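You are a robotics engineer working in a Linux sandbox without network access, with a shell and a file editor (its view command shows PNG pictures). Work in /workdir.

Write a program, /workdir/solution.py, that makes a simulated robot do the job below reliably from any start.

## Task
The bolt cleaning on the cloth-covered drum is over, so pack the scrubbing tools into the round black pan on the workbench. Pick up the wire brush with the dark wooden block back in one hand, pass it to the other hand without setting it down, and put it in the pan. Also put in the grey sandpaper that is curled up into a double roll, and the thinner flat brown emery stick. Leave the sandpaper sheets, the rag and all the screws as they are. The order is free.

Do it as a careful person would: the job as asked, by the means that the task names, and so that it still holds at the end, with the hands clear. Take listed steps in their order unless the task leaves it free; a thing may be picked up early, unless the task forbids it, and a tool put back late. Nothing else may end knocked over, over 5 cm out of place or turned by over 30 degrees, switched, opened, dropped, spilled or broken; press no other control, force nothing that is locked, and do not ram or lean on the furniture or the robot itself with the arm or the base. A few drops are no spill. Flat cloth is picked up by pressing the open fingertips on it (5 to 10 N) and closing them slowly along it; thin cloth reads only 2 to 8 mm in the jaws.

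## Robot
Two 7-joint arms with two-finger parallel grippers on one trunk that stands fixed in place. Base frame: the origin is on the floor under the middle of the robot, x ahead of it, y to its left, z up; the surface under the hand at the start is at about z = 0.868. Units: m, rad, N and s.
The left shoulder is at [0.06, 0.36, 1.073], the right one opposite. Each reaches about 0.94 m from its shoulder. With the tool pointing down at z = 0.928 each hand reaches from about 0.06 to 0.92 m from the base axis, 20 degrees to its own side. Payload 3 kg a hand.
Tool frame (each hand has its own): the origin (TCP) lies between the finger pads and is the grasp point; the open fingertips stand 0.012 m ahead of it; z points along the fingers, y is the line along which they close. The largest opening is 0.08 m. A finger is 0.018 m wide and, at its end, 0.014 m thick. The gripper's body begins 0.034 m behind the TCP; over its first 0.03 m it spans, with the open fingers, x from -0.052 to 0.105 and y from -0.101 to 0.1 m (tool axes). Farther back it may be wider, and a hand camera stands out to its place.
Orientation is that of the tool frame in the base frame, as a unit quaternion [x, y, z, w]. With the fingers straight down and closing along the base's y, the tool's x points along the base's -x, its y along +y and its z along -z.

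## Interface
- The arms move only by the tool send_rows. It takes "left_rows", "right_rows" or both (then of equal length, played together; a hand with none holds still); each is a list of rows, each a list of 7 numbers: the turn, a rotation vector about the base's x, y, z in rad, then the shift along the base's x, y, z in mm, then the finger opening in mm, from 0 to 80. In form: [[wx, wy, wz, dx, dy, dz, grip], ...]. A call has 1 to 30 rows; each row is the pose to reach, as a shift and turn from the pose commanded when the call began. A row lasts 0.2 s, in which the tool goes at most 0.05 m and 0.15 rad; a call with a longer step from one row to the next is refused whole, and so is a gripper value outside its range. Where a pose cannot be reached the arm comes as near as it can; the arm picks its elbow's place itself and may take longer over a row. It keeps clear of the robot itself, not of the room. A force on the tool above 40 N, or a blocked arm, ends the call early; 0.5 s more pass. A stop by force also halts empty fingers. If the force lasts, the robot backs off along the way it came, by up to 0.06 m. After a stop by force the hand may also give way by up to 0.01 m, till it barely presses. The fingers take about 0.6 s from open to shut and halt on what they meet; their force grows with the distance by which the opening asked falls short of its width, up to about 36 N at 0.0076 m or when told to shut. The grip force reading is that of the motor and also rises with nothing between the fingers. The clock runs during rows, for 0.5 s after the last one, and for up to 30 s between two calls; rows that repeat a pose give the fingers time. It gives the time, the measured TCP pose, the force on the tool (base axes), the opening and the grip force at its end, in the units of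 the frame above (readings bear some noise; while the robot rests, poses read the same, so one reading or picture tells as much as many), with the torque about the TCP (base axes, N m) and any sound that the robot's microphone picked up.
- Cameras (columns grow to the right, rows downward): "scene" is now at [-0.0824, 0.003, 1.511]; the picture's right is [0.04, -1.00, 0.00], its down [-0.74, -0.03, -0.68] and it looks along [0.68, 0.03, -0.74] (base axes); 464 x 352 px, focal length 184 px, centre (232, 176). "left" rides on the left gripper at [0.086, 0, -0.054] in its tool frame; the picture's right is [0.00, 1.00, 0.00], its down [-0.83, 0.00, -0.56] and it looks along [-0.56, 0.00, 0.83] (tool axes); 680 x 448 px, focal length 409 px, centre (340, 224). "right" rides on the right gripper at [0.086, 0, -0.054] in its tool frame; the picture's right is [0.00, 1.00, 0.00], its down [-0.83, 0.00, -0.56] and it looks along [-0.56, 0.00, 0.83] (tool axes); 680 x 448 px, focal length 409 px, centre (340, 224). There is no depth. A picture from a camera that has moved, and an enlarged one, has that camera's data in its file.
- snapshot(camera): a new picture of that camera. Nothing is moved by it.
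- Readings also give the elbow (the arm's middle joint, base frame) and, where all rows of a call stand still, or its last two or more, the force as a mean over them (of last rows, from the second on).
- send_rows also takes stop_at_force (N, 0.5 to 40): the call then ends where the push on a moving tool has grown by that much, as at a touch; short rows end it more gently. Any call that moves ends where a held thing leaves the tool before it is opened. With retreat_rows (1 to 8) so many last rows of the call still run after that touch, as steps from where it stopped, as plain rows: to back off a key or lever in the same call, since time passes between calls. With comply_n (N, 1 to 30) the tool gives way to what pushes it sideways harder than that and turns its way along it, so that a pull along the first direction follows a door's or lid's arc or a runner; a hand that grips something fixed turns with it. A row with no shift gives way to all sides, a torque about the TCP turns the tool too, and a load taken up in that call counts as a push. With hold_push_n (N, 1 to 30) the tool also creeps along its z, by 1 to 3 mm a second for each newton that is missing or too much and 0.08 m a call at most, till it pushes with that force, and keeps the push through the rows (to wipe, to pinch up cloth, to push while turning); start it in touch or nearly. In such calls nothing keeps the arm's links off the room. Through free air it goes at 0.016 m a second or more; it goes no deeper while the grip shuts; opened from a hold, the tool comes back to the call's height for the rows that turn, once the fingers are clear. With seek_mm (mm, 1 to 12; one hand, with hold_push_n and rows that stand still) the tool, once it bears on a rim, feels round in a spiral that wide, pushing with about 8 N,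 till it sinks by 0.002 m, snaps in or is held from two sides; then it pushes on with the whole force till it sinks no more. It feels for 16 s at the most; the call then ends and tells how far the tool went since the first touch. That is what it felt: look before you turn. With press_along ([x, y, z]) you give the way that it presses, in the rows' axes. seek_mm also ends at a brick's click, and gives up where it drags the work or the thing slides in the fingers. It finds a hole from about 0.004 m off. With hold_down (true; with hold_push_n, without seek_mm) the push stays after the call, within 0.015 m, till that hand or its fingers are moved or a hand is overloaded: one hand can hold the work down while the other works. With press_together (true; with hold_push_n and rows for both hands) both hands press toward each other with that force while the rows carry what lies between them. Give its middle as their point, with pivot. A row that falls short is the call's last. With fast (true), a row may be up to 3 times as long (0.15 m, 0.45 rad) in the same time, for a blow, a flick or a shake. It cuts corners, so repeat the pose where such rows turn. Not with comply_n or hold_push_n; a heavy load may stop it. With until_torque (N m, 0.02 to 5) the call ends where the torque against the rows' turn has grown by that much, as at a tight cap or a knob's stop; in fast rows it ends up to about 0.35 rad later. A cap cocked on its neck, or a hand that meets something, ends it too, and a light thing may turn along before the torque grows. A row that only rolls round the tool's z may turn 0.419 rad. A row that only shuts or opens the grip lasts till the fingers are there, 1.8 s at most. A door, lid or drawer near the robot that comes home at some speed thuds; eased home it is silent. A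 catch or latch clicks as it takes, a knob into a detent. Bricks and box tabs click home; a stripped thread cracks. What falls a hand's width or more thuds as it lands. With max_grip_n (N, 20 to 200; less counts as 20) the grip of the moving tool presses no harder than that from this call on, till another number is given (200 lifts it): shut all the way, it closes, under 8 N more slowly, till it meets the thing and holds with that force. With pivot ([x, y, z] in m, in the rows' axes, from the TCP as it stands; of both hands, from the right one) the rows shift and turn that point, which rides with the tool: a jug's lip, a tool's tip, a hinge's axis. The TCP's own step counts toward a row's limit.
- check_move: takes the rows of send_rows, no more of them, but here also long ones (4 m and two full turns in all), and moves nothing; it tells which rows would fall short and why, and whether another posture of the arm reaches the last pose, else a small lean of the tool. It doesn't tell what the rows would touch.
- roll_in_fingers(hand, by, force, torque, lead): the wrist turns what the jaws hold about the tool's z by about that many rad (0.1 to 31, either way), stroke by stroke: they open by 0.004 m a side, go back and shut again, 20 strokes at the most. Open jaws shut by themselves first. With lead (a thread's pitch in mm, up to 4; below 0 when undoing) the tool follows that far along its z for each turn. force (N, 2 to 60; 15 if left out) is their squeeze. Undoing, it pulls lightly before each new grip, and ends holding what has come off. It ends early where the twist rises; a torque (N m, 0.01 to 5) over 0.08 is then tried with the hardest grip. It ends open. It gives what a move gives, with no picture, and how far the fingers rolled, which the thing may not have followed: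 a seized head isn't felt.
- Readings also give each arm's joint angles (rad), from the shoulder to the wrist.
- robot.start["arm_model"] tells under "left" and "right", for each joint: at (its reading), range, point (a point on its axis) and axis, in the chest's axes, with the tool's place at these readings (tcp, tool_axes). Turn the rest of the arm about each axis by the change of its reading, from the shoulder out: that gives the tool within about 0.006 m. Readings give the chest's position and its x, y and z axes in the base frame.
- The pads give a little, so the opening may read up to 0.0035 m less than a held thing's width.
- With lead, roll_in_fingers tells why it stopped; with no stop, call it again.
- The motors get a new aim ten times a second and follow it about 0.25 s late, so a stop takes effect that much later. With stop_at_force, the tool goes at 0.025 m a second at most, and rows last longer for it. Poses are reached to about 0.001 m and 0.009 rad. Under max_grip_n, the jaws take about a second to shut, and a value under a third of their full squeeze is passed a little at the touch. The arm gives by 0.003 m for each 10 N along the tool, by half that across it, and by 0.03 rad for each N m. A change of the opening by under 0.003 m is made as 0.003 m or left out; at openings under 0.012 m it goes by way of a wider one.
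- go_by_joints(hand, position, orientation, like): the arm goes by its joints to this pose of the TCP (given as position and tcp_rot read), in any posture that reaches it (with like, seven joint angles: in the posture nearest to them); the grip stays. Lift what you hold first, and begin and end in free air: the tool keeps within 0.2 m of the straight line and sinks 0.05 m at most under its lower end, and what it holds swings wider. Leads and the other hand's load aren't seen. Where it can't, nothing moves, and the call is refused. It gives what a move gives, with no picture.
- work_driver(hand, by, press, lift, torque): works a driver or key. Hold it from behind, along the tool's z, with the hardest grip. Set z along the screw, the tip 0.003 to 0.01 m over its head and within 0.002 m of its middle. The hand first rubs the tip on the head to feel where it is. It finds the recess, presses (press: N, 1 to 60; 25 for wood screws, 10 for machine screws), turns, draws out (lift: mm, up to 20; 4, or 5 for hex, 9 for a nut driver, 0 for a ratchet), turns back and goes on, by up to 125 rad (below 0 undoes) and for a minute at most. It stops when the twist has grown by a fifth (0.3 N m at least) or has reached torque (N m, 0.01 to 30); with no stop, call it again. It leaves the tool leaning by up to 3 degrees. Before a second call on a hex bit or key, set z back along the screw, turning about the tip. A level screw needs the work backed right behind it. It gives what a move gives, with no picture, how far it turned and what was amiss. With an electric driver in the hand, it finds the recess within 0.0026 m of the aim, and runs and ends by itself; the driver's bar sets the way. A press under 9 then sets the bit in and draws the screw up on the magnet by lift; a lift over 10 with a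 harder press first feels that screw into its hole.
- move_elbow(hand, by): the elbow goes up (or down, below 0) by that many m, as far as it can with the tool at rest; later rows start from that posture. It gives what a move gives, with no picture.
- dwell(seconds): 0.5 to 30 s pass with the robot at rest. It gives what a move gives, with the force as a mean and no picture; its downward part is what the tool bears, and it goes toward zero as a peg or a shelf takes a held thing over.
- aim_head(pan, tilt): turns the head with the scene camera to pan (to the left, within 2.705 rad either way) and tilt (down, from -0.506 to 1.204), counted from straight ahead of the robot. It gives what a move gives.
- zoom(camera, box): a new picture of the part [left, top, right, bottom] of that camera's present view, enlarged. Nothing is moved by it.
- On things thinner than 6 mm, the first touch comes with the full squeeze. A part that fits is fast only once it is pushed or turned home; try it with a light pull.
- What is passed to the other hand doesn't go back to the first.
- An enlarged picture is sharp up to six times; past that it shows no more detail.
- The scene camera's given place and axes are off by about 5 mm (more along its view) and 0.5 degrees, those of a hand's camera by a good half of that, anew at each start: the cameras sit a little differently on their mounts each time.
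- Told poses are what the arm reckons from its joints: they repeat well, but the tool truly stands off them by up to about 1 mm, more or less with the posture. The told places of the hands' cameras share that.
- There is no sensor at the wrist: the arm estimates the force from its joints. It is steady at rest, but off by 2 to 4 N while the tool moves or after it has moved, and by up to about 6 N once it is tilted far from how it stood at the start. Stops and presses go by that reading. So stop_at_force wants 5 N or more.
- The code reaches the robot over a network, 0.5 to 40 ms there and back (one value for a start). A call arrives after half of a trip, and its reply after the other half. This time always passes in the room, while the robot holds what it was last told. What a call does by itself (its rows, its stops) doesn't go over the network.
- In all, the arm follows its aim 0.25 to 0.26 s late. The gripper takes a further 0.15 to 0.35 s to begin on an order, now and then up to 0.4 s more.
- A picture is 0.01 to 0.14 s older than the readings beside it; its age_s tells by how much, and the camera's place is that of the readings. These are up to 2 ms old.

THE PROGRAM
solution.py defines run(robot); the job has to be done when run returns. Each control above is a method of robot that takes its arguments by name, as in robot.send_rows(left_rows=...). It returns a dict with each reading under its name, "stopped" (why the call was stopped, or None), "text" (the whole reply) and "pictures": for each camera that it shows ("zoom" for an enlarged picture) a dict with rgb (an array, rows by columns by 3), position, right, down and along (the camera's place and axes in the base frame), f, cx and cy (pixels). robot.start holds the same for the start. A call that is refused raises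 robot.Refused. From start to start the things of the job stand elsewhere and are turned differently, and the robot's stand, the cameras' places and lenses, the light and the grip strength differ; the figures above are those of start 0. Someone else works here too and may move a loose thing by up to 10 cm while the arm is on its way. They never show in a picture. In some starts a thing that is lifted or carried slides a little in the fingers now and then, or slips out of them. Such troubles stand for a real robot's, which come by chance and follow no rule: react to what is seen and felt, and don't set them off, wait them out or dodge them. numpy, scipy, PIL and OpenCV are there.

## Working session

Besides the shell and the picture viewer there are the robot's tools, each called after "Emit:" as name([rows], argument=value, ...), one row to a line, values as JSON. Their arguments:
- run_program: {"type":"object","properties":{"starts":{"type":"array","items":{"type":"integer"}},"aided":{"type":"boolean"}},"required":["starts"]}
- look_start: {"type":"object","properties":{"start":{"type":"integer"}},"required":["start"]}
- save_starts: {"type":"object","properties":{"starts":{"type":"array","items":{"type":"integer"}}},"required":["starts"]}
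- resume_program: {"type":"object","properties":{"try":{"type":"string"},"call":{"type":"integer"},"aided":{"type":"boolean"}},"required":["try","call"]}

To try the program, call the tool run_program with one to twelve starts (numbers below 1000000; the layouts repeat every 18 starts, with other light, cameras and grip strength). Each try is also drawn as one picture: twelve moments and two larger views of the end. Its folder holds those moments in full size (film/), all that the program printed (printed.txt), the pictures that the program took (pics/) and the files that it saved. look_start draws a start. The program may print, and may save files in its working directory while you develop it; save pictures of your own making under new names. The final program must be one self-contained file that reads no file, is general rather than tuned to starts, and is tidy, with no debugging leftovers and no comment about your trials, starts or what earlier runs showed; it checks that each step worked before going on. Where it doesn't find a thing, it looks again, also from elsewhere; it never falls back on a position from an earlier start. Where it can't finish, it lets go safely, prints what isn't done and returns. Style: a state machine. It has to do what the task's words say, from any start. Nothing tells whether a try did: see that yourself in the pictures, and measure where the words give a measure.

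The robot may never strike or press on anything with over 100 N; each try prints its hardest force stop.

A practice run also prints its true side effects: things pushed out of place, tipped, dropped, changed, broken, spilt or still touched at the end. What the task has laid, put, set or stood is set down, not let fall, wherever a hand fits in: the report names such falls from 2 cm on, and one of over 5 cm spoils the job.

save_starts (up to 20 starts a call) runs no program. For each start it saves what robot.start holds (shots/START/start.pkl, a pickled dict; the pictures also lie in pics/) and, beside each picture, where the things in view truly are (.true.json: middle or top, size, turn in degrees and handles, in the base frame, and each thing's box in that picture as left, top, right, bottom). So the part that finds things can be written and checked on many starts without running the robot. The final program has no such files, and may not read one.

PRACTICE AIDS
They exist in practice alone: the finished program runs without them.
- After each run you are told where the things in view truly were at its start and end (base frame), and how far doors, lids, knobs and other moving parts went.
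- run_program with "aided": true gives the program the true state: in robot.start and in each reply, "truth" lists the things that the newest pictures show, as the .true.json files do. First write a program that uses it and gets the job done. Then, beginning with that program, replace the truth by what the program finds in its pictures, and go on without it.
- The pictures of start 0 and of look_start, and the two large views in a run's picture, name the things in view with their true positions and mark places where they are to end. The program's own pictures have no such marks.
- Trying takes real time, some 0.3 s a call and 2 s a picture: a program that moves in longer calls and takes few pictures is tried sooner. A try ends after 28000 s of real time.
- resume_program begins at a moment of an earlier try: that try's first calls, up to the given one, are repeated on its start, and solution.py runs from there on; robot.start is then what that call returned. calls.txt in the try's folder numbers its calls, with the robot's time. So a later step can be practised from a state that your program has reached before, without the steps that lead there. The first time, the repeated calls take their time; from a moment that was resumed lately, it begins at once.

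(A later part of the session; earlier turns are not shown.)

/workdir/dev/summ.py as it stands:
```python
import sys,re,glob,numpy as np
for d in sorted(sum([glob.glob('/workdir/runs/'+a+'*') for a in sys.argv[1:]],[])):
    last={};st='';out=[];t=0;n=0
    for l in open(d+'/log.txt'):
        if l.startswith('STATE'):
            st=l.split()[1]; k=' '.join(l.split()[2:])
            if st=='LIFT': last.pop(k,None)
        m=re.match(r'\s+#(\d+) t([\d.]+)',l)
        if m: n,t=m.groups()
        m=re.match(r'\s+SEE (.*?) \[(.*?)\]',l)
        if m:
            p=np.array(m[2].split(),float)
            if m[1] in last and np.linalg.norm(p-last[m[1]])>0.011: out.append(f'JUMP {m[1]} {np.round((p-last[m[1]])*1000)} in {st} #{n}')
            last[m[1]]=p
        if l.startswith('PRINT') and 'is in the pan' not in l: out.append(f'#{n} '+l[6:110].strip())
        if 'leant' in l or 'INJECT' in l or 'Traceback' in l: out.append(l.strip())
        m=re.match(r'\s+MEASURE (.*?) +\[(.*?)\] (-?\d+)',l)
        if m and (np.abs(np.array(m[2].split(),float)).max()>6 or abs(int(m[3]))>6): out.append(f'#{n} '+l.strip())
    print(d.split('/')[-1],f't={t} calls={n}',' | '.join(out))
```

Emit:
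run_program(starts=[359,360,361,362,363,364,365,366], aided=true)

```text
start 359: the program ran to its end; ended at 226 s after 132 calls; force stops 0; side effects: wire brush on the floor; picture: runs/032_start359/film.png
truly, at the start (base frame, m): wire brush middle [0.826, -0.334, 0.893], turned 4.0 degrees; black drain pan middle [0.801, 0.014, 0.901], turned 88.0 degrees; curled sandpaper roll middle [0.524, -0.374, 0.877], turned 0.0 degrees; rolled emery stick middle [0.812, -0.224, 0.874], turned 177.0 degrees; pan head screw middle [0.533, -0.491, 0.88], turned 30.0 degrees; pan head screw middle [0.514, -0.481, 0.878], turned -132.0 degrees; red trim screw middle [0.519, -0.453, 0.873], turned 109.0 degrees; flange bolt middle [0.516, -0.47, 0.876], turned 60.0 degrees; long bolt middle [0.539, -0.477, 0.873], turned 39.0 degrees; pan head screw middle [0.532, -0.479, 0.872], turned 49.0 degrees; flange bolt middle [0.512, -0.479, 0.874], turned 123.0 degrees; flange bolt middle [0.525, -0.497, 0.874], turned -5.0 degrees; flange bolt middle [0.537, -0.497, 0.873], turned 75.0 degrees; flange bolt middle [0.554, -0.499, 0.873], turned 131.0 degrees; pan head screw middle [0.51, -0.509, 0.876], turned 17.0 degrees; hex bolt middle [0.601, -0.477, 0.873], turned -176.0 degrees
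truly, at the end (base frame, m): wire brush middle [0.924, -0.172, 0.025], turned -60.0 degrees; black drain pan middle [0.801, 0.014, 0.901], turned 88.0 degrees; curled sandpaper roll middle [0.82, 0.061, 0.89], turned -21.0 degrees; grey polishing rag middle [0.712, -0.388, 0.881], its own corners [[0.726, -0.446, 0.871], [0.768, -0.371, 0.873], [0.662, -0.369, 0.873], [0.681, -0.426, 0.878]], 100% lying open; cast alloy bracket middle [0.709, -0.344, 0.878], turned 146.0 degrees; flange bolt middle [0.668, -0.341, 0.874], turned 164.0 degrees; threaded rod middle [0.694, -0.403, 0.871], turned -2.0 degrees; orange fine sandpaper middle [0.653, -0.403, 0.872], its own corners [[0.697, -0.435, 0.869], [0.684, -0.352, 0.869], [0.621, -0.353, 0.888], [0.647, -0.485, 0.872]], 100% lying open; printed cover cloth middle [0.667, -0.42, 0.87], its own corners [[0.89, -0.629, 0.868], [0.897, -0.224, 0.868], [0.427, -0.232, 0.826], [0.474, -0.652, 0.834]], 95% lying open; polish tin lid middle [0.8, 0.347, 0.889], turned 88.0 degrees; yellow paper scrap middle [0.713, -0.312, 0.869], its own corners [[0.717, -0.326, 0.869], [0.729, -0.312, 0.869], [0.706, -0.298, 0.869], [0.699, -0.31, 0.869]], 100% lying open; hex bolt middle [0.625, -0.465, 0.872], turned 37.0 degrees; polish tin middle [0.8, 0.347, 0.878], turned 88.0 degrees; worn grey sandpaper middle [0.765, -0.44, 0.869], its own corners [[0.837, -0.443, 0.869], [0.814, -0.381, 0.869], [0.699, -0.44, 0.869], [0.71, -0.495, 0.869]], 100% lying open; pan head screw middle [0.634, -0.487, 0.872], turned 43.0 degrees; clip nut middle [0.632, -0.506, 0.871], turned 136.0 degrees
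carry: the wire brush left the left hand
The emery stick is in the pan.
The sandpaper roll is in the pan.
Not done: the wire brush is not in the pan.

start 360: the program ran to its end; ended at 170 s after 98 calls; force stops 0; side effects: none; picture: runs/032_start360/film.png
truly, at the start (base frame, m): wire brush middle [0.696, -0.099, 0.893], turned 2.0 degrees; black drain pan middle [0.775, 0.176, 0.901], turned -111.0 degrees; curled sandpaper roll middle [0.538, 0.002, 0.877], turned 177.0 degrees; rolled emery stick middle [0.685, 0.011, 0.874], turned 176.0 degrees; grey polishing rag middle [0.581, -0.15, 0.881], its own corners [[0.593, -0.208, 0.871], [0.637, -0.134, 0.875], [0.532, -0.129, 0.873], [0.549, -0.187, 0.878]], 99% lying open; threaded rod middle [0.562, -0.164, 0.871], turned 19.0 degrees; orange fine sandpaper middle [0.521, -0.163, 0.872], its own corners [[0.564, -0.196, 0.869], [0.554, -0.113, 0.869], [0.491, -0.112, 0.888], [0.513, -0.245, 0.872]], 100% lying open; printed cover cloth middle [0.535, -0.18, 0.87], its own corners [[0.752, -0.395, 0.868], [0.771, 0.009, 0.869], [0.3, 0.014, 0.825], [0.335, -0.407, 0.834]], 95% lying open; cast alloy bracket middle [0.579, -0.105, 0.878], turned 145.0 degrees; flange bolt middle [0.538, -0.101, 0.874], turned 162.0 degrees; worn grey sandpaper middle [0.632, -0.203, 0.869], its own corners [[0.705, -0.208, 0.869], [0.682, -0.146, 0.869], [0.567, -0.202, 0.869], [0.576, -0.256, 0.869]], 100% lying open; square screw tub middle [0.576, -0.332, 0.898], turned 92.0 degrees; yellow paper scrap middle [0.584, -0.073, 0.869], its own corners [[0.587, -0.088, 0.869], [0.6, -0.074, 0.869], [0.578, -0.059, 0.869], [0.57, -0.071, 0.869]], 100% lying open; long bolt middle [0.675, -0.326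, 0.874], turned 22.0 degrees; grey sandpaper strip middle [0.718, -0.277, 0.869], its own corners [[0.778, -0.283, 0.874], [0.755, -0.235, 0.869], [0.658, -0.273, 0.869], [0.68, -0.316, 0.869]], 100% lying open; grease tin lid middle [0.667, 0.459, 0.889], turned 87.0 degrees
truly, at the end (base frame, m): wire brush middle [0.77, 0.173, 0.897], turned 178.0 degrees; black drain pan middle [0.774, 0.176, 0.901], turned -111.0 degrees; curled sandpaper roll middle [0.78, 0.221, 0.88], turned 170.0 degrees; rolled emery stick middle [0.765, 0.119, 0.877], turned 170.0 degrees; grease tin lid middle [0.667, 0.459, 0.889], turned 87.0 degrees; polish tin lid middle [0.689, 0.583, 0.889], turned 87.0 degrees; grease tin middle [0.667, 0.459, 0.878], turned 87.0 degrees; long bolt middle [0.675, -0.326, 0.874], turned 22.0 degrees; polish tin middle [0.689, 0.583, 0.878], turned 87.0 degrees; square screw tub middle [0.576, -0.332, 0.898], turned 92.0 degrees; nylon chain guide middle [0.77, 0.441, 0.877], turned 167.0 degrees; tan sandpaper strip middle [0.728, -0.3, 0.869], its own corners [[0.766, -0.301, 0.872], [0.761, -0.271, 0.869], [0.686, -0.3, 0.869], [0.697, -0.33, 0.869]], 100% lying open; grey sandpaper strip middle [0.718, -0.277, 0.869], its own corners [[0.778, -0.282, 0.874], [0.755, -0.235, 0.869], [0.658, -0.273, 0.869], [0.68, -0.316, 0.869]], 100% lying open; worn grey sandpaper middle [0.632, -0.203, 0.869], its own corners [[0.704, -0.208, 0.869], [0.682, -0.146, 0.869], [0.566, -0.202, 0.869], [0.575, -0.256, 0.869]], 100% lying open; alloy brake lever middle [0.884, 0.528, 0.874], turned 95.0 degrees; steel wash pan middle [0.768, 0.713, 0.898], turned 87.0 degrees
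show: the wire brush left the left hand
The emery stick is in the pan.
The sandpaper roll is in the pan.
The wire brush is in the pan.

start 361: the program ran to its end; ended at 193 s after 103 calls; force stops 0; side effects: none; picture: runs/032_start361/film.png
truly, at the start (base frame, m): wire brush middle [0.731, -0.246, 0.893], turned 6.0 degrees; black drain pan middle [0.84, 0.109, 0.901], turned 85.0 degrees; curled sandpaper roll middle [0.511, -0.16, 0.878], turned -56.0 degrees; rolled emery stick middle [0.713, -0.137, 0.874], turned 180.0 degrees; grease tin lid middle [0.665, 0.309, 0.889], turned 90.0 degrees; grease tin middle [0.665, 0.309, 0.878], turned 90.0 degrees; nylon chain guide middle [0.769, 0.297, 0.877], turned 170.0 degrees; hex bolt middle [0.535, -0.384, 0.872], turned 39.0 degrees; pan head screw middle [0.523, -0.419, 0.875], turned 99.0 degrees; pan head screw middle [0.545, -0.406, 0.872], turned 45.0 degrees; long bolt middle [0.526, -0.39, 0.872], turned -149.0 degrees; hex bolt middle [0.512, -0.397, 0.873], turned -174.0 degrees; pan head screw middle [0.527, -0.426, 0.872], turned 157.0 degrees; clip nut middle [0.543, -0.425, 0.871], turned 138.0 degrees; pan head screw middle [0.511, -0.437, 0.875], turned -172.0 degrees; pan head screw middle [0.53, -0.444, 0.872], turned 131.0 degrees
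truly, at the end (base frame, m): wire brush middle [0.838, 0.115, 0.899], turned -6.0 degrees; black drain pan middle [0.837, 0.108, 0.901], turned 85.0 degrees; curled sandpaper roll middle [0.826, 0.063, 0.881], turned -15.0 degrees; rolled emery stick middle [0.85, 0.159, 0.877], turned 163.0 degrees; polish tin lid middle [0.68, 0.434, 0.889], turned 90.0 degrees; polish tin middle [0.68, 0.434, 0.878], turned 90.0 degrees; worn grey sandpaper middle [0.674, -0.354, 0.869], its own corners [[0.747, -0.355, 0.869], [0.721, -0.294, 0.869], [0.609, -0.357, 0.869], [0.621, -0.411, 0.869]], 100% lying open; grey polishing rag middle [0.619, -0.304, 0.881], its own corners [[0.635, -0.362, 0.871], [0.675, -0.285, 0.874], [0.569, -0.287, 0.873], [0.59, -0.344, 0.878]], 100% lying open; square screw tub middle [0.626, -0.486, 0.898], turned 95.0 degrees; grease tin lid middle [0.665, 0.309, 0.889], turned 90.0 degrees; long bolt middle [0.725, -0.474, 0.874], turned 26.0 degrees; grey sandpaper strip middle [0.764, -0.422, 0.869], its own corners [[0.824, -0.424, 0.873], [0.799, -0.378, 0.869], [0.704, -0.423, 0.869], [0.73, -0.464, 0.869]], 100% lying open; steel wash pan middle [0.749, 0.569, 0.898], turned 90.0 degrees; grease tin middle [0.665, 0.309, 0.878], turned 90.0 degrees; printed cover cloth middle [0.576, -0.338, 0.87], its own corners [[0.806, -0.538, 0.868], [0.8, -0.134, 0.869], [0.329, -0.159, 0.826], [0.391, -0.577, 0.834]], 95% lying open; tan sandpaper strip middle [0.776, -0.445, 0.869], its own corners [[0.814, -0.443, 0.872], [0.807, -0.413, 0.869], [0.734, -0.447, 0.869], [0.747, -0.477, 0.869]], 100% lying open
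carry: the wire brush left the left hand
The emery stick is in the pan.
The sandpaper roll is in the pan.
The wire brush is in the pan.

start 362: the program ran to its end; ended at 171 s after 100 calls; force stops 0; side effects: none; picture: runs/032_start362/film.png
truly, at the start (base frame, m): wire brush middle [0.663, -0.147, 0.893], turned 7.0 degrees; black drain pan middle [0.614, 0.216, 0.901], turned 94.0 degrees; curled sandpaper roll middle [0.436, -0.048, 0.878], turned 166.0 degrees; rolled emery stick middle [0.642, -0.038, 0.874], turned -179.0 degrees; grease tin lid middle [0.586, 0.407, 0.889], turned 91.0 degrees; grease tin middle [0.586, 0.407, 0.878], turned 91.0 degrees; worn grey sandpaper middle [0.608, -0.256, 0.869], its own corners [[0.68, -0.255, 0.869], [0.653, -0.195, 0.869], [0.543, -0.26, 0.869], [0.556, -0.314, 0.869]], 100% lying open; grey polishing rag middle [0.552, -0.207, 0.881], its own corners [[0.569, -0.264, 0.871], [0.607, -0.187, 0.875], [0.501, -0.191, 0.873], [0.523, -0.247, 0.878]], 99% lying open; square screw tub middle [0.563, -0.389, 0.898], turned 97.0 degrees; long bolt middle [0.661, -0.374, 0.874], turned 27.0 degrees; grey sandpaper strip middle [0.7, -0.322, 0.869], its own corners [[0.76, -0.323, 0.874], [0.733, -0.277, 0.869], [0.64, -0.324, 0.869], [0.666, -0.365, 0.869]], 100% lying open; tan sandpaper strip middle [0.711, -0.345, 0.869], its own corners [[0.749, -0.342, 0.872], [0.742, -0.312, 0.869], [0.67, -0.348, 0.869], [0.684, -0.377, 0.869]], 100% lying open; cast alloy bracket middle [0.546, -0.163, 0.878], turned 149.0 degrees; printed cover cloth middle [0.509, -0.242, 0.87], its own corners [[0.744, -0.437, 0.868], [0.728, -0.033, 0.869], [0.258, -0.068, 0.826], [0.329, -0.485, 0.834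]], 95% lying open; orange fine sandpaper middle [0.494, -0.226, 0.872], its own corners [[0.54, -0.255, 0.869], [0.522, -0.173, 0.869], [0.459, -0.178, 0.888], [0.493, -0.308, 0.872]], 100% lying open; nylon chain guide middle [0.69, 0.397, 0.877], turned 171.0 degrees
truly, at the end (base frame, m): wire brush middle [0.612, 0.219, 0.897], turned 15.0 degrees; black drain pan middle [0.614, 0.216, 0.901], turned 94.0 degrees; curled sandpaper roll middle [0.616, 0.171, 0.88], turned -175.0 degrees; rolled emery stick middle [0.625, 0.261, 0.877], turned 165.0 degrees; polish tin lid middle [0.597, 0.532, 0.889], turned 91.0 degrees; long bolt middle [0.661, -0.374, 0.874], turned 27.0 degrees; polish tin middle [0.597, 0.532, 0.878], turned 91.0 degrees; tan sandpaper strip middle [0.711, -0.345, 0.869], its own corners [[0.749, -0.342, 0.872], [0.742, -0.312, 0.869], [0.67, -0.348, 0.869], [0.684, -0.377, 0.869]], 100% lying open; square screw tub middle [0.563, -0.389, 0.898], turned 97.0 degrees; grey sandpaper strip middle [0.7, -0.322, 0.869], its own corners [[0.76, -0.323, 0.874], [0.733, -0.277, 0.869], [0.64, -0.324, 0.869], [0.666, -0.365, 0.869]], 100% lying open; steel wash pan middle [0.664, 0.669, 0.898], turned 91.0 degrees; alloy brake lever middle [0.796, 0.494, 0.874], turned 99.0 degrees; grease tin lid middle [0.586, 0.407, 0.889], turned 91.0 degrees; nylon chain guide middle [0.69, 0.397, 0.877], turned 171.0 degrees; worn grey sandpaper middle [0.608, -0.256, 0.869], its own corners [[0.68, -0.255, 0.869], [0.653, -0.195, 0.869], [0.543, -0.26, 0.869], [0.556, -0.314, 0.869]], 100% lying open; grease tin middle [0.586, 0.407, 0.878], turned 91.0 degrees
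carry: the wire brush left the left hand
The emery stick is in the pan.
The sandpaper roll is in the pan.
The wire brush is in the pan.

start 363: the program ran to its end; ended at 184 s after 99 calls; force stops 0; side effects: none; picture: runs/032_start363/film.png
truly, at the start (base frame, m): wire brush middle [0.872, -0.07, 0.893], turned 48.0 degrees; black drain pan middle [0.706, 0.23, 0.901], turned 22.0 degrees; curled sandpaper roll middle [0.68, -0.156, 0.877], turned 26.0 degrees; rolled emery stick middle [0.785, -0.001, 0.874], turned -138.0 degrees; fairing screw middle [0.62, -0.238, 0.876], turned 132.0 degrees; brake pad pin middle [0.691, -0.373, 0.872], turned -160.0 degrees; red trim screw middle [0.735, -0.37, 0.873], turned 153.0 degrees; flange bolt middle [0.764, -0.185, 0.874], turned -152.0 degrees; fairing screw middle [0.719, -0.387, 0.875], turned 131.0 degrees; flange bolt middle [0.744, -0.384, 0.876], turned 105.0 degrees; orange fine sandpaper middle [0.796, -0.24, 0.872], its own corners [[0.85, -0.233, 0.869], [0.782, -0.182, 0.869], [0.738, -0.227, 0.888], [0.849, -0.303, 0.872]], 100% lying open; pan head screw middle [0.75, -0.392, 0.878], turned -87.0 degrees; long bolt middle [0.766, -0.373, 0.873], turned 83.0 degrees; fairing screw middle [0.735, -0.4, 0.876], turned 139.0 degrees; flange bolt middle [0.748, -0.392, 0.874], turned 167.0 degrees; pan head screw middle [0.763, -0.379, 0.872], turned 93.0 degrees
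truly, at the end (base frame, m): wire brush middle [0.704, 0.227, 0.913], turned 171.0 degrees; black drain pan middle [0.704, 0.229, 0.901], turned 23.0 degrees; curled sandpaper roll middle [0.705, 0.27, 0.885], turned -10.0 degrees; rolled emery stick middle [0.716, 0.281, 0.877], turned 172.0 degrees; round engine cover middle [0.67, 0.552, 0.877], turned 152.0 degrees; brake pad pin middle [0.691, -0.373, 0.872], turned -160.0 degrees; fairing screw middle [0.719, -0.387, 0.875], turned 131.0 degrees; flange bolt middle [0.744, -0.384, 0.876], turned 105.0 degrees; red trim screw middle [0.735, -0.37, 0.873], turned 153.0 degrees; pan head screw middle [0.75, -0.392, 0.878], turned -87.0 degrees; fairing screw middle [0.735, -0.4, 0.876], turned 139.0 degrees; flange bolt middle [0.747, -0.392, 0.874], turned 167.0 degrees; fairing screw middle [0.72, -0.439, 0.874], turned -98.0 degrees; pan head screw middle [0.771, -0.387, 0.88], turned 74.0 degrees; flange bolt middle [0.748, -0.413, 0.874], turned -60.0 degrees; pan head screw middle [0.767, -0.416, 0.876], turned 61.0 degrees
show: the wire brush left the left hand
The emery stick is in the pan.
The sandpaper roll is in the pan.
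The wire brush is in the pan.

start 364: the program ran to its end; ended at 193 s after 104 calls; force stops 0; side effects: none; picture: runs/032_start364/film.png
truly, at the start (base frame, m): wire brush middle [0.674, -0.21, 0.893], turned 5.0 degrees; black drain pan middle [0.761, 0.082, 0.901], turned 40.0 degrees; curled sandpaper roll middle [0.38, -0.227, 0.877], turned 148.0 degrees; rolled emery stick middle [0.658, -0.1, 0.874], turned 179.0 degrees; square screw tub middle [0.565, -0.448, 0.898], turned 94.0 degrees; pan head screw middle [0.485, -0.367, 0.872], turned 44.0 degrees; clip nut middle [0.483, -0.385, 0.871], turned 137.0 degrees; hex bolt middle [0.475, -0.344, 0.872], turned 38.0 degrees; long bolt middle [0.466, -0.35, 0.872], turned -150.0 degrees; pan head screw middle [0.469, -0.404, 0.872], turned 130.0 degrees; grey polishing rag middle [0.561, -0.266, 0.881], its own corners [[0.576, -0.324, 0.871], [0.617, -0.248, 0.875], [0.511, -0.248, 0.873], [0.531, -0.305, 0.878]], 99% lying open; printed cover cloth middle [0.517, -0.299, 0.87], its own corners [[0.744, -0.503, 0.868], [0.744, -0.099, 0.869], [0.274, -0.116, 0.826], [0.328, -0.534, 0.834]], 95% lying open; orange fine sandpaper middle [0.502, -0.282, 0.872], its own corners [[0.547, -0.313, 0.869], [0.532, -0.23, 0.869], [0.47, -0.233, 0.888], [0.498, -0.364, 0.872]], 100% lying open; threaded rod middle [0.543, -0.281, 0.871], turned 22.0 degrees; worn grey sandpaper middle [0.615, -0.317, 0.869], its own corners [[0.688, -0.319, 0.869], [0.663, -0.257, 0.869], [0.55, -0.318, 0.869], [0.561, -0.373, 0.869]], 100% lying open; grease tin lid middle [0.619, 0.346, 0.889], turned 89.0 degrees
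truly, at the end (base frame, m): wire brush middle [0.761, 0.091, 0.901], turned -4.0 degrees; black drain pan middle [0.76, 0.08, 0.901], turned 40.0 degrees; curled sandpaper roll middle [0.751, 0.035, 0.88], turned 171.0 degrees; rolled emery stick middle [0.772, 0.136, 0.877], turned 167.0 degrees; polish tin lid middle [0.636, 0.471, 0.889], turned 89.0 degrees; grease tin lid middle [0.619, 0.346, 0.889], turned 89.0 degrees; long bolt middle [0.664, -0.437, 0.874], turned 25.0 degrees; polish tin middle [0.636, 0.471, 0.878], turned 89.0 degrees; tan sandpaper strip middle [0.715, -0.41, 0.869], its own corners [[0.753, -0.408, 0.872], [0.747, -0.379, 0.869], [0.674, -0.411, 0.869], [0.686, -0.441, 0.869]], 100% lying open; grey sandpaper strip middle [0.704, -0.387, 0.869], its own corners [[0.764, -0.39, 0.873], [0.74, -0.343, 0.869], [0.644, -0.386, 0.869], [0.669, -0.428, 0.869]], 100% lying open; square screw tub middle [0.565, -0.448, 0.898], turned 94.0 degrees; grease tin middle [0.619, 0.346, 0.878], turned 89.0 degrees; nylon chain guide middle [0.723, 0.333, 0.877], turned 169.0 degrees; worn grey sandpaper middle [0.615, -0.317, 0.869], its own corners [[0.687, -0.319, 0.869], [0.663, -0.258, 0.869], [0.549, -0.319, 0.869], [0.561, -0.373, 0.869]], 100% lying open; alloy brake lever middle [0.833, 0.425, 0.874], turned 97.0 degrees; steel wash pan middle [0.708, 0.605, 0.898], turned 89.0 degrees
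show: the wire brush left the left hand
The emery stick is in the pan.
The sandpaper roll is in the pan.
The wire brush is in the pan.

start 365: the program ran to its end; ended at 223 s after 129 calls; force stops 0; side effects: wire brush on the floor; drain pan was pushed out of place; picture: runs/032_start365/film.png
truly, at the start (base frame, m): wire brush middle [0.727, -0.128, 0.893], turned 12.0 degrees; black drain pan middle [0.677, 0.207, 0.901], turned 180.0 degrees; curled sandpaper roll middle [0.574, -0.029, 0.878], turned 87.0 degrees; rolled emery stick middle [0.698, -0.021, 0.874], turned -175.0 degrees; grey polishing rag middle [0.622, -0.197, 0.881], its own corners [[0.644, -0.253, 0.871], [0.675, -0.172, 0.875], [0.57, -0.185, 0.873], [0.597, -0.239, 0.878]], 99% lying open; threaded rod middle [0.606, -0.215, 0.871], turned 29.0 degrees; cast alloy bracket middle [0.613, -0.154, 0.878], turned 154.0 degrees; orange fine sandpaper middle [0.565, -0.22, 0.872], its own corners [[0.614, -0.246, 0.869], [0.589, -0.165, 0.869], [0.527, -0.175, 0.888], [0.571, -0.303, 0.872]], 100% lying open; printed cover cloth middle [0.582, -0.235, 0.87], its own corners [[0.832, -0.411, 0.868], [0.783, -0.009, 0.869], [0.318, -0.083, 0.825], [0.423, -0.492, 0.834]], 95% lying open; flange bolt middle [0.572, -0.157, 0.874], turned 172.0 degrees; worn grey sandpaper middle [0.682, -0.241, 0.869], its own corners [[0.754, -0.234, 0.869], [0.722, -0.176, 0.869], [0.617, -0.251, 0.869], [0.635, -0.303, 0.869]], 100% lying open; grease tin lid middle [0.605, 0.417, 0.889], turned 96.0 degrees; yellow paper scrap middle [0.612, -0.121, 0.869], its own corners [[0.618, -0.135, 0.869], [0.628, -0.12, 0.869], [0.604, -0.109, 0.869], [0.598, -0.122, 0.869]],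 100% lying open; pan head screw middle [0.558, -0.306, 0.872], turned 51.0 degrees; grease tin middle [0.605, 0.417, 0.878], turned 96.0 degrees; clip nut middle [0.559, -0.325, 0.871], turned 144.0 degrees
truly, at the end (base frame, m): wire brush middle [0.277, 0.264, 0.024], turned -85.0 degrees; black drain pan middle [0.686, -0.01, 0.911], turned 30.0 degrees; curled sandpaper roll middle [0.751, -0.144, 0.874], turned 26.0 degrees; rolled emery stick middle [0.712, -0.059, 0.883], turned 29.0 degrees; square screw tub middle [0.648, -0.377, 0.898], turned 101.0 degrees; grease tin lid middle [0.605, 0.417, 0.889], turned 96.0 degrees; nylon chain guide middle [0.71, 0.417, 0.877], turned 176.0 degrees; long bolt middle [0.742, -0.35, 0.874], turned 33.0 degrees; polish tin lid middle [0.607, 0.543, 0.889], turned 96.0 degrees; tan sandpaper strip middle [0.787, -0.311, 0.869], its own corners [[0.825, -0.304, 0.871], [0.814, -0.276, 0.869], [0.747, -0.319, 0.869], [0.763, -0.347, 0.869]], 100% lying open; polish tin middle [0.607, 0.543, 0.878], turned 96.0 degrees; grey sandpaper strip middle [0.772, -0.289, 0.869], its own corners [[0.832, -0.282, 0.873], [0.8, -0.241, 0.869], [0.713, -0.299, 0.869], [0.744, -0.336, 0.869]], 100% lying open; alloy brake lever middle [0.808, 0.522, 0.874], turned 104.0 degrees; worn grey sandpaper middle [0.681, -0.235, 0.869], its own corners [[0.752, -0.224, 0.869], [0.716, -0.168, 0.869], [0.616, -0.25, 0.869], [0.638, -0.3, 0.869]], 100% lying open; printed cover cloth middle [0.582, -0.236, 0.871], its own corners [[0.832, -0.401, 0.874], [0.785, -0.034, 0.89], [0.318, -0.076, 0.826], [0.424, -0.492, 0.834]], 92% lying open; grey polishing rag middle [0.622, -0.194, 0.88], its own corners [[0.643, -0.251, 0.872], [0.677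, -0.167, 0.875], [0.569, -0.183, 0.873], [0.595, -0.237, 0.879]], 100% lying open
pass: the wire brush left the right hand
pass: the wire brush left the right hand
The emery stick is in the pan.
Not done: the sandpaper roll is not in the pan.
Not done: the wire brush is not in the pan.
Not done: the wire brush was not passed to the other hand.

start 366: the program ran to its end; ended at 173 s after 99 calls; force stops 0; side effects: none; picture: runs/032_start366/film.png
truly, at the start (base frame, m): wire brush middle [0.708, -0.206, 0.893], turned 11.0 degrees; black drain pan middle [0.825, 0.113, 0.901], turned -69.0 degrees; curled sandpaper roll middle [0.544, -0.119, 0.877], turned 117.0 degrees; rolled emery stick middle [0.681, -0.098, 0.874], turned -176.0 degrees; flange bolt middle [0.552, -0.23, 0.874], turned 170.0 degrees; grey polishing rag middle [0.601, -0.272, 0.881], its own corners [[0.621, -0.328, 0.871], [0.655, -0.249, 0.875], [0.55, -0.259, 0.873], [0.575, -0.313, 0.878]], 99% lying open; orange fine sandpaper middle [0.544, -0.294, 0.872], its own corners [[0.592, -0.321, 0.869], [0.569, -0.239, 0.869], [0.507, -0.248, 0.888], [0.548, -0.376, 0.872]], 100% lying open; cast alloy bracket middle [0.593, -0.229, 0.878], turned 153.0 degrees; threaded rod middle [0.584, -0.289, 0.871], turned 27.0 degrees; printed cover cloth middle [0.56, -0.309, 0.87], its own corners [[0.806, -0.491, 0.868], [0.766, -0.088, 0.869], [0.3, -0.15, 0.825], [0.395, -0.562, 0.834]], 95% lying open; hex bolt middle [0.523, -0.358, 0.872], turned 44.0 degrees; yellow paper scrap middle [0.593, -0.196, 0.869], its own corners [[0.599, -0.21, 0.869], [0.609, -0.195, 0.869], [0.585, -0.183, 0.869], [0.579, -0.196, 0.869]], 100% lying open; long bolt middle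 [0.514, -0.365, 0.872], turned -144.0 degrees; hex bolt middle [0.501, -0.373, 0.873], turned -170.0 degrees; pan head screw middle [0.535, -0.38, 0.872], turned 49.0 degrees; pan head screw middle [0.514, -0.394, 0.875], turned 104.0 degrees
truly, at the end (base frame, m): wire brush middle [0.814, 0.125, 0.898], turned -15.0 degrees; black drain pan middle [0.81, 0.112, 0.901], turned -71.0 degrees; curled sandpaper roll middle [0.826, 0.16, 0.885], turned 162.0 degrees; rolled emery stick middle [0.83, 0.171, 0.878], turned 161.0 degrees; polish tin lid middle [0.604, 0.468, 0.889], turned 95.0 degrees; square screw tub middle [0.622, -0.453, 0.898], turned 100.0 degrees; long bolt middle [0.72, -0.433, 0.874], turned 30.0 degrees; polish tin middle [0.604, 0.468, 0.878], turned 95.0 degrees; grease tin lid middle [0.6, 0.343, 0.889], turned 95.0 degrees; worn grey sandpaper middle [0.66, -0.317, 0.869], its own corners [[0.732, -0.312, 0.869], [0.701, -0.254, 0.869], [0.595, -0.325, 0.869], [0.611, -0.378, 0.869]], 100% lying open; grey sandpaper strip middle [0.755, -0.378, 0.869], its own corners [[0.815, -0.376, 0.874], [0.786, -0.332, 0.869], [0.695, -0.384, 0.869], [0.723, -0.423, 0.869]], 100% lying open; nylon chain guide middle [0.704, 0.339, 0.877], turned 175.0 degrees; tan sandpaper strip middle [0.768, -0.4, 0.869], its own corners [[0.806, -0.395, 0.872], [0.797, -0.366, 0.869], [0.727, -0.406, 0.869], [0.742, -0.434, 0.869]], 100% lying open; grease tin middle [0.6, 0.343, 0.878], turned 95.0 degrees; grey polishing rag middle [0.601, -0.272, 0.881], its own corners [[0.621, -0.328, 0.871], [0.655, -0.249, 0.874], [0.55, -0.259, 0.873], [0.575, -0.313, 0.878]], 100% lying open; alloy brake lever middle [0.805, 0.442, 0.874], turned 103.0 degrees
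carry: the wire brush left the left hand
The emery stick is in the pan.
The sandpaper roll is in the pan.
The wire brush is in the pan.
```

```bash
cd /workdir && python dev/summ.py 032 | cut -c1-400; n=$(grep -n INJECT runs/032_start365/log.txt | cut -d: -f1); sed -n "$((n-22)),$((n+75))p" runs/032_start365/log.txt | cut -c1-210
```

```text
032_start359 t=226.0 calls=132 INJECT drop wire brush CARRY at [-0.129 -0.098  0.181] | #87 carry: the wire brush left the left hand | JUMP sandpaper roll [  6. -14.] in CHOOSE #107 | #132 Not done: the wire brush is not in the pan.
032_start360 t=169.7 calls=98 INJECT drop wire brush SHOW at [-0.051 -0.162  0.201] | #70 show: the wire brush left the left hand
032_start361 t=192.6 calls=103 INJECT drop wire brush CARRY at [-0.116 -0.108  0.173] | #76 carry: the wire brush left the left hand
032_start362 t=170.9 calls=100 INJECT drop wire brush CARRY at [-0.012 -0.034  0.123] | #73 carry: the wire brush left the left hand | JUMP sandpaper roll [11.  0.] in CHOOSE #75
032_start363 t=184.0 calls=99 INJECT drop wire brush SHOW at [ 0.037 -0.166  0.198] | #67 show: the wire brush left the left hand | #88 MEASURE wire brush  [ 1. -0. 11.] 5
032_start364 t=192.9 calls=104 INJECT drop wire brush SHOW at [-0.094 -0.148  0.206] | #75 show: the wire brush left the left hand
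032_start365 t=222.6 calls=129 INJECT drop wire brush PASS at [ 0.034 -0.217  0.202] | #61 pass: the wire brush left the right hand | #80 pass: the wire brush left the right hand | JUMP emery stick [  31. -318.] in CHOOSE #86 | JUMP sandpaper roll [  86. -315.] in CHOOSE #86 | JUMP black pan [  18. -209.] in CHOOSE #90 | JUMP black pan [ -2. -14.] in CHOOSE #96 | JUMP black pan [12. -6.] in CHOOSE
032_start366 t=173.1 calls=99 INJECT drop wire brush CARRY at [-0.08  -0.073  0.157] | #70 carry: the wire brush left the left hand | JUMP wire brush [  0. -12.] in APPROACH #79 | JUMP black pan [-16.  -3.] in INSPECT #97 | JUMP sandpaper roll [-15.   6.] in INSPECT #97
  #50 PIC v15_APPROACH_r
      match wire brush [ 0.727 -0.129] b -1  0.83 0.80 -> True
      match wire brush [ 0.728 -0.128] b -1  0.82 0.80 -> True
    SEE wire brush [ 0.7275 -0.1285] yaw 13 b -1 err [ 0. -1.]
STATE GRASP wire brush
   grasp right [ 0.7412 -0.1254  0.906 ] along 14 pitch -0 sign -1 open 74 cost 1.3 lean 0 head 0.0
  #51 t84.5 r n11 [0.7415, -0.1255, 0.9109] q [0.3, 0.7, 0.1, 1.4, -0.1, 1.0, 0.1] F [0.0, -0.1, 1.9] gap 0.0741 0.0 
  #52 t85.6 r n3 [0.7406, -0.1252, 0.9058] q [0.3, 0.7, 0.1, 1.5, -0.1, 1.0, 0.1] F [-0.6, 0.8, 0.5] gap 0.0741 0.1 
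  #53 t87.3 r n1 [0.7406, -0.125, 0.906] q [0.3, 0.7, 0.1, 1.5, -0.1, 1.0, 0.1] F [-0.6, 0.8, 0.6] gap 0.0519 23.0 
  #54 t88.2 r n2 [0.7406, -0.125, 0.906] q [0.3, 0.7, 0.1, 1.5, -0.1, 1.0, 0.1] F [-0.6, 0.8, 0.6] gap 0.0519 22.5 
STATE LIFT wire brush
  #55 t89.5 r n4 [0.7406, -0.1254, 0.9359] q [0.3, 0.7, 0.1, 1.4, -0.1, 1.0, 0.1] F [-1.4, 0.4, -2.3] gap 0.0519 23.2 
      inhand right [-0.  0. -0.] tilt 86 dyaw -1 tall 51
  #56 t90.4 r n2 [0.741, -0.1257, 0.9826] q [0.3, 0.6, 0.1, 1.4, -0.1, 1.1, 0.1] F [0.2, -0.2, -1.6] gap 0.0519 23.2 
      inhand right [-1.  1.  1.] tilt 86 dyaw -1 tall 51
STATE SHOW wire brush
  #57 t94.0 l n15 [0.6484, 0.1851, 1.0636] q [-0.3, 0.4, 0.3, 2.0, 1.4, 1.5, -0.8] F [2.3, 1.0, -0.1] gap 0.0795 0.1 
  #57 t94.0 r n15 [0.7122, -0.0043, 1.0759] q [0.4, 0.7, 0.1, 1.1, -0.1, 1.4, 0.5] F [0.5, -0.9, -2.0] gap 0.0519 22.6 
      inhand right [-1.  0. -0.] tilt 86 dyaw -0 tall 52
  #58 PIC v16_SHOW_l
    MEASURE wire brush  [2. 0. 1.] 1
STATE PASS wire brush
INJECT drop wire brush PASS at [ 0.034 -0.217  0.202]
  #59 t96.6 l n6 [0.6819, 0.1083, 1.0629] q [-0.2, 0.5, 0.4, 1.8, 1.5, 1.4, -0.7] F [2.9, 0.2, -0.9] gap 0.0795 0.1 
  #59 t96.6 r n6 [0.7109, -0.0093, 1.0702] q [0.1, 0.5, 0.4, 1.5, 0.6, 0.9, 0.0] F [-0.3, -1.8, -1.8] gap 0.0519 22.5 
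      inhand right [1. 0. 1.] tilt 45 dyaw -1 tall 71
  #60 t98.7 r n2 [0.7112, -0.0098, 1.07] q [0.1, 0.5, 0.4, 1.5, 0.6, 0.9, 0.0] F [0.7, -0.6, -1.0] gap 0.0639 0.0 
      inhand right [-16. -46. 182.] tilt 179 dyaw 3 tall 52
   MOVED black drain pan [0.677, 0.207, 0.901] 180.0 -> [0.677, 0.212, 0.901] 179.0 tilt 0
   MOVED curled sandpaper roll [0.663, 0.162, 0.881] 166.0 -> [0.663, 0.169, 0.881] 165.0 tilt 0
   MOVED rolled emery stick [0.686, 0.252, 0.877] 166.0 -> [0.687, 0.256, 0.877] 165.0 tilt 0
  #61 t101.6 r n8 [0.7117, -0.0097, 1.0704] q [0.1, 0.5, 0.4, 1.5, 0.6, 0.9, 0.0] F [0.0, -0.2, 0.4] gap 0.0 16.6 
      inhand right [-16. -46. 182.] tilt 179 dyaw 3 tall 52
PRINT pass: the wire brush left the right hand
STATE RECOVER wire brush
  #62 t102.9 r n1 [0.7115, -0.0098, 1.0705] q [0.1, 0.5, 0.4, 1.5, 0.6, 0.9, 0.0] F [0.0, -0.2, 0.3] gap 0.0651 0.1 
  #63 t104.0 l n3 [0.682, 0.1685, 1.0632] q [-0.3, 0.5, 0.3, 1.8, 1.4, 1.5, -0.7] F [1.5, 0.3, -0.3] gap 0.0795 0.1 
STATE CHOOSE wire brush
  #64 t106.3 go_by_joints right [ 0.68 -0.38  1.16] [0.08, 0.5, 0.37, 1.54, 0.63, 0.92, 0.04] -> [-0.08, 0.19, 0.05, 1.6, -0.01, 1.35, -0.03] None []
  #65 t109.0 go_by_joints left [0.68 0.53 1.16] [-0.29, 0.48, 0.31, 1.84, 1.45, 1.48, -0.72] -> [-0.24, 0.26, -0.04, 1.5, 0.01, 1.38, -0.27] None []
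  #66 t112.0 r n9 [0.6441, -0.0119, 1.1356] q [0.4, 0.5, 0.2, 1.2, -0.0, 1.5, 0.6] F [0.3, -0.5, 0.1] gap 0.0801 0.0 
  #67 PIC v17_CHOOSE_r
      match black pan [0.675 0.209] b 0  0.95 0.55 -> True
      match black pan [0.675 0.209] b 0  0.94 0.55 -> True
      match emery stick [0.691 0.256] b 0  0.99 0.76 -> False
      match sandpaper roll [0.666 0.171] b 0  0.80 1.00 -> True
      match sandpaper roll [0.633 0.136] b 0 RIM 0.55 1.00 -> False
      match wire brush [0.715 0.083] b 2  0.63 1.00 -> True
      match wire brush [0.722 0.087] b 1  0.46 1.00 -> False
    SEE wire brush [0.7152 0.0833] yaw 3 b 2 err [-1. -2.]
    SEE black pan [0.6752 0.2091] yaw 0 b 0 err [-2. -3.]
    SEE sandpaper roll [0.6658 0.1707] yaw 166 b 0 err [3. 2.]
STATE APPROACH wire brush
  #68 t119.7 r n30 [0.6648, 0.0795, 1.0397] q [0.3, 0.5, 0.5, 1.6, -0.8, 0.8, -2.0] F [0.3, -0.1, -0.2] gap 0.0801 0.0 
  #69 PIC v18_APPROACH_r
      match black pan [0.677 0.21 ] b 0  0.97 0.45 -> True
      match black pan [0.678 0.21 ] b 0  0.97 0.45 -> True
      match emery stick [0.686 0.258] b 0  0.96 1.00 -> True
      match sandpaper roll [0.664 0.17 ] b 0  0.83 0.84 -> False
      match wire brush [0.72  0.086] b 2  0.70 1.00 -> True
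      match wire brush [0.719 0.086] b 2  0.70 1.00 -> True
    SEE emery stick [0.6865 0.2581] yaw 164 b 0 err [-1.  2.]
    SEE black pan [0.677  0.2099] yaw 0 b 0 err [ 0. -2.]
    SEE wire brush [0.7201 0.086 ] yaw 3 b 2 err [4. 1.]
  #70 t123.1 r n6 [0.6857, 0.0837, 0.9627] q [0.3, 0.9, 0.6, 1.1, -0.5, 1.3, -2.4] F [1.0, 0.8, 0.7] gap 0.0741 0.0 
  #71 PIC v19_APPROACH_r
      match black pan [0.679 0.21 ] b 0  0.85 0.25 -> False
      match sandpaper roll [0.654 0.172] b 0  0.77 0.82 -> False
      match wire brush [0.719 0.085] b 2  0.68 0.78 -> True
      match wire brush [0.719 0.085] b 2  0.68 0.78 -> True
      match wire brush [0.718 0.086] b 2  0.68 0.78 -> True
    SEE wire brush [0.7187 0.0852] yaw 3 b 2 err [3. 0.]
STATE GRASP wire brush
   grasp right [0.6847 0.0837 0.9025] along -34 pitch -0 sign 1 open 74 cost 11.7 lean 0 head 0.0
  #72 t127.3 r n12 [0.6851, 0.0841, 0.907] q [0.3, 1.0, 0.5, 1.1, -0.5, 1.2, -2.4] F [-0.3, 0.2, 0.9] gap 0.0741 0.1 
  #73 t128.4 r n3 [0.6844, 0.0837, 0.902] q [0.3, 1.0, 0.5, 1.1, -0.5, 1.2, -2.4] F [-0.8, 0.7, 0.0] gap 0.0741 0.2 
  #74 t133.9 r n1 [0.6851, 0.0843, 0.9029] q [0.3, 1.0, 0.5, 1.1, -0.5, 1.2, -2.4] F [-1.7, 1.1, 1.9] gap 0.0519 23.0 
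   MOVED wire brush [0.716, 0.085, 0.894] 3.0 -> [0.717, 0.083, 0.898] 2.0 tilt 171
   MOVED black drain pan [0.677, 0.209, 0.901] 179.0 -> [0.674, 0.199, 0.902] -178.0 tilt 1
   MOVED curled sandpaper roll [0.663, 0.166, 0.881] 165.0 -> [0.662, 0.156, 0.882] 168.0 tilt 1
   MOVED rolled emery stick [0.687, 0.253, 0.877] 165.0 -> [0.681, 0.243, 0.877] 168.0 tilt 1
  #75 t134.8 r n2 [0.6851, 0.0843, 0.9029] q [0.3, 1.0, 0.5, 1.1, -0.5, 1.2, -2.4] F [-1.8, 1.3, 1.8] gap 0.0519 23.3 
STATE LIFT wire brush
  #76 t136.2 r n4 [0.6849, 0.0837, 0.9316] q [0.3, 0.9, 0.5, 1.1, -0.5, 1.2, -2.4] F [0.8, -0.6, -2.6] gap 0.0504 22.7 
      inhand right [-2.  2. -3.] tilt 175 dyaw -0 tall 55
   MOVED black drain pan [0.674, 0.199, 0.902] -178.0 -> [0.673, 0.198, 0.918] -178.0 tilt 8
   MOVED curled sandpaper roll [0.662, 0.156, 0.882] 168.0 -> [0.662, 0.153, 0.904] 168.0 tilt 8
   MOVED rolled emery stick [0.681, 0.243, 0.877] 168.0 -> [0.681, 0.239, 0.887] 169.0 tilt 8
  #77 t137.3 r n3 [0.6847, 0.0834, 0.9823] q [0.3, 0.9, 0.6, 1.0, -0.4, 1.3, -2.4] F [-0.4, -0.6, -3.6] gap 0.0504 22.7 
      inhand right [-3.  3. -3.] tilt 175 dyaw -0 tall 56
   MOVED black drain pan [0.673, 0.198, 0.918] -178.0 -> [0.673, 0.198, 0.968] -178.0 tilt 8
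   MOVED curled sandpaper roll [0.662, 0.153, 0.904] 168.0 -> [0.662, 0.152, 0.954] 168.0 tilt 8
   MOVED rolled emery stick [0.681, 0.239, 0.887] 169.0 -> [0.68, 0.239, 0.938] 169.0 tilt 8
STATE SHOW wire brush
  #78 t142.8 l n25 [0.6285, 0.1857, 1.0631] q [-0.3, 0.3, 0.2, 2.0, 1.5, 1.5, -0.8] F [2.5, 1.1, -1.5] gap 0.0795 0.1 
  #78 t142.8 r n25 [0.7115, -0.004, 1.0718] q [0.4, 0.7, 0.1, 1.1, -0.0, 1.4, 0.5] F [0.1, -1.7, -1.8] gap 0.0504 23.1 
      inhand right [-2.  2. -4.] tilt 175 dyaw 0 tall 55
   MOVED black drain pan [0.673, 0.198, 0.968] -178.0 -> [0.718, -0.119, 1.057] 0.0 tilt 9
```

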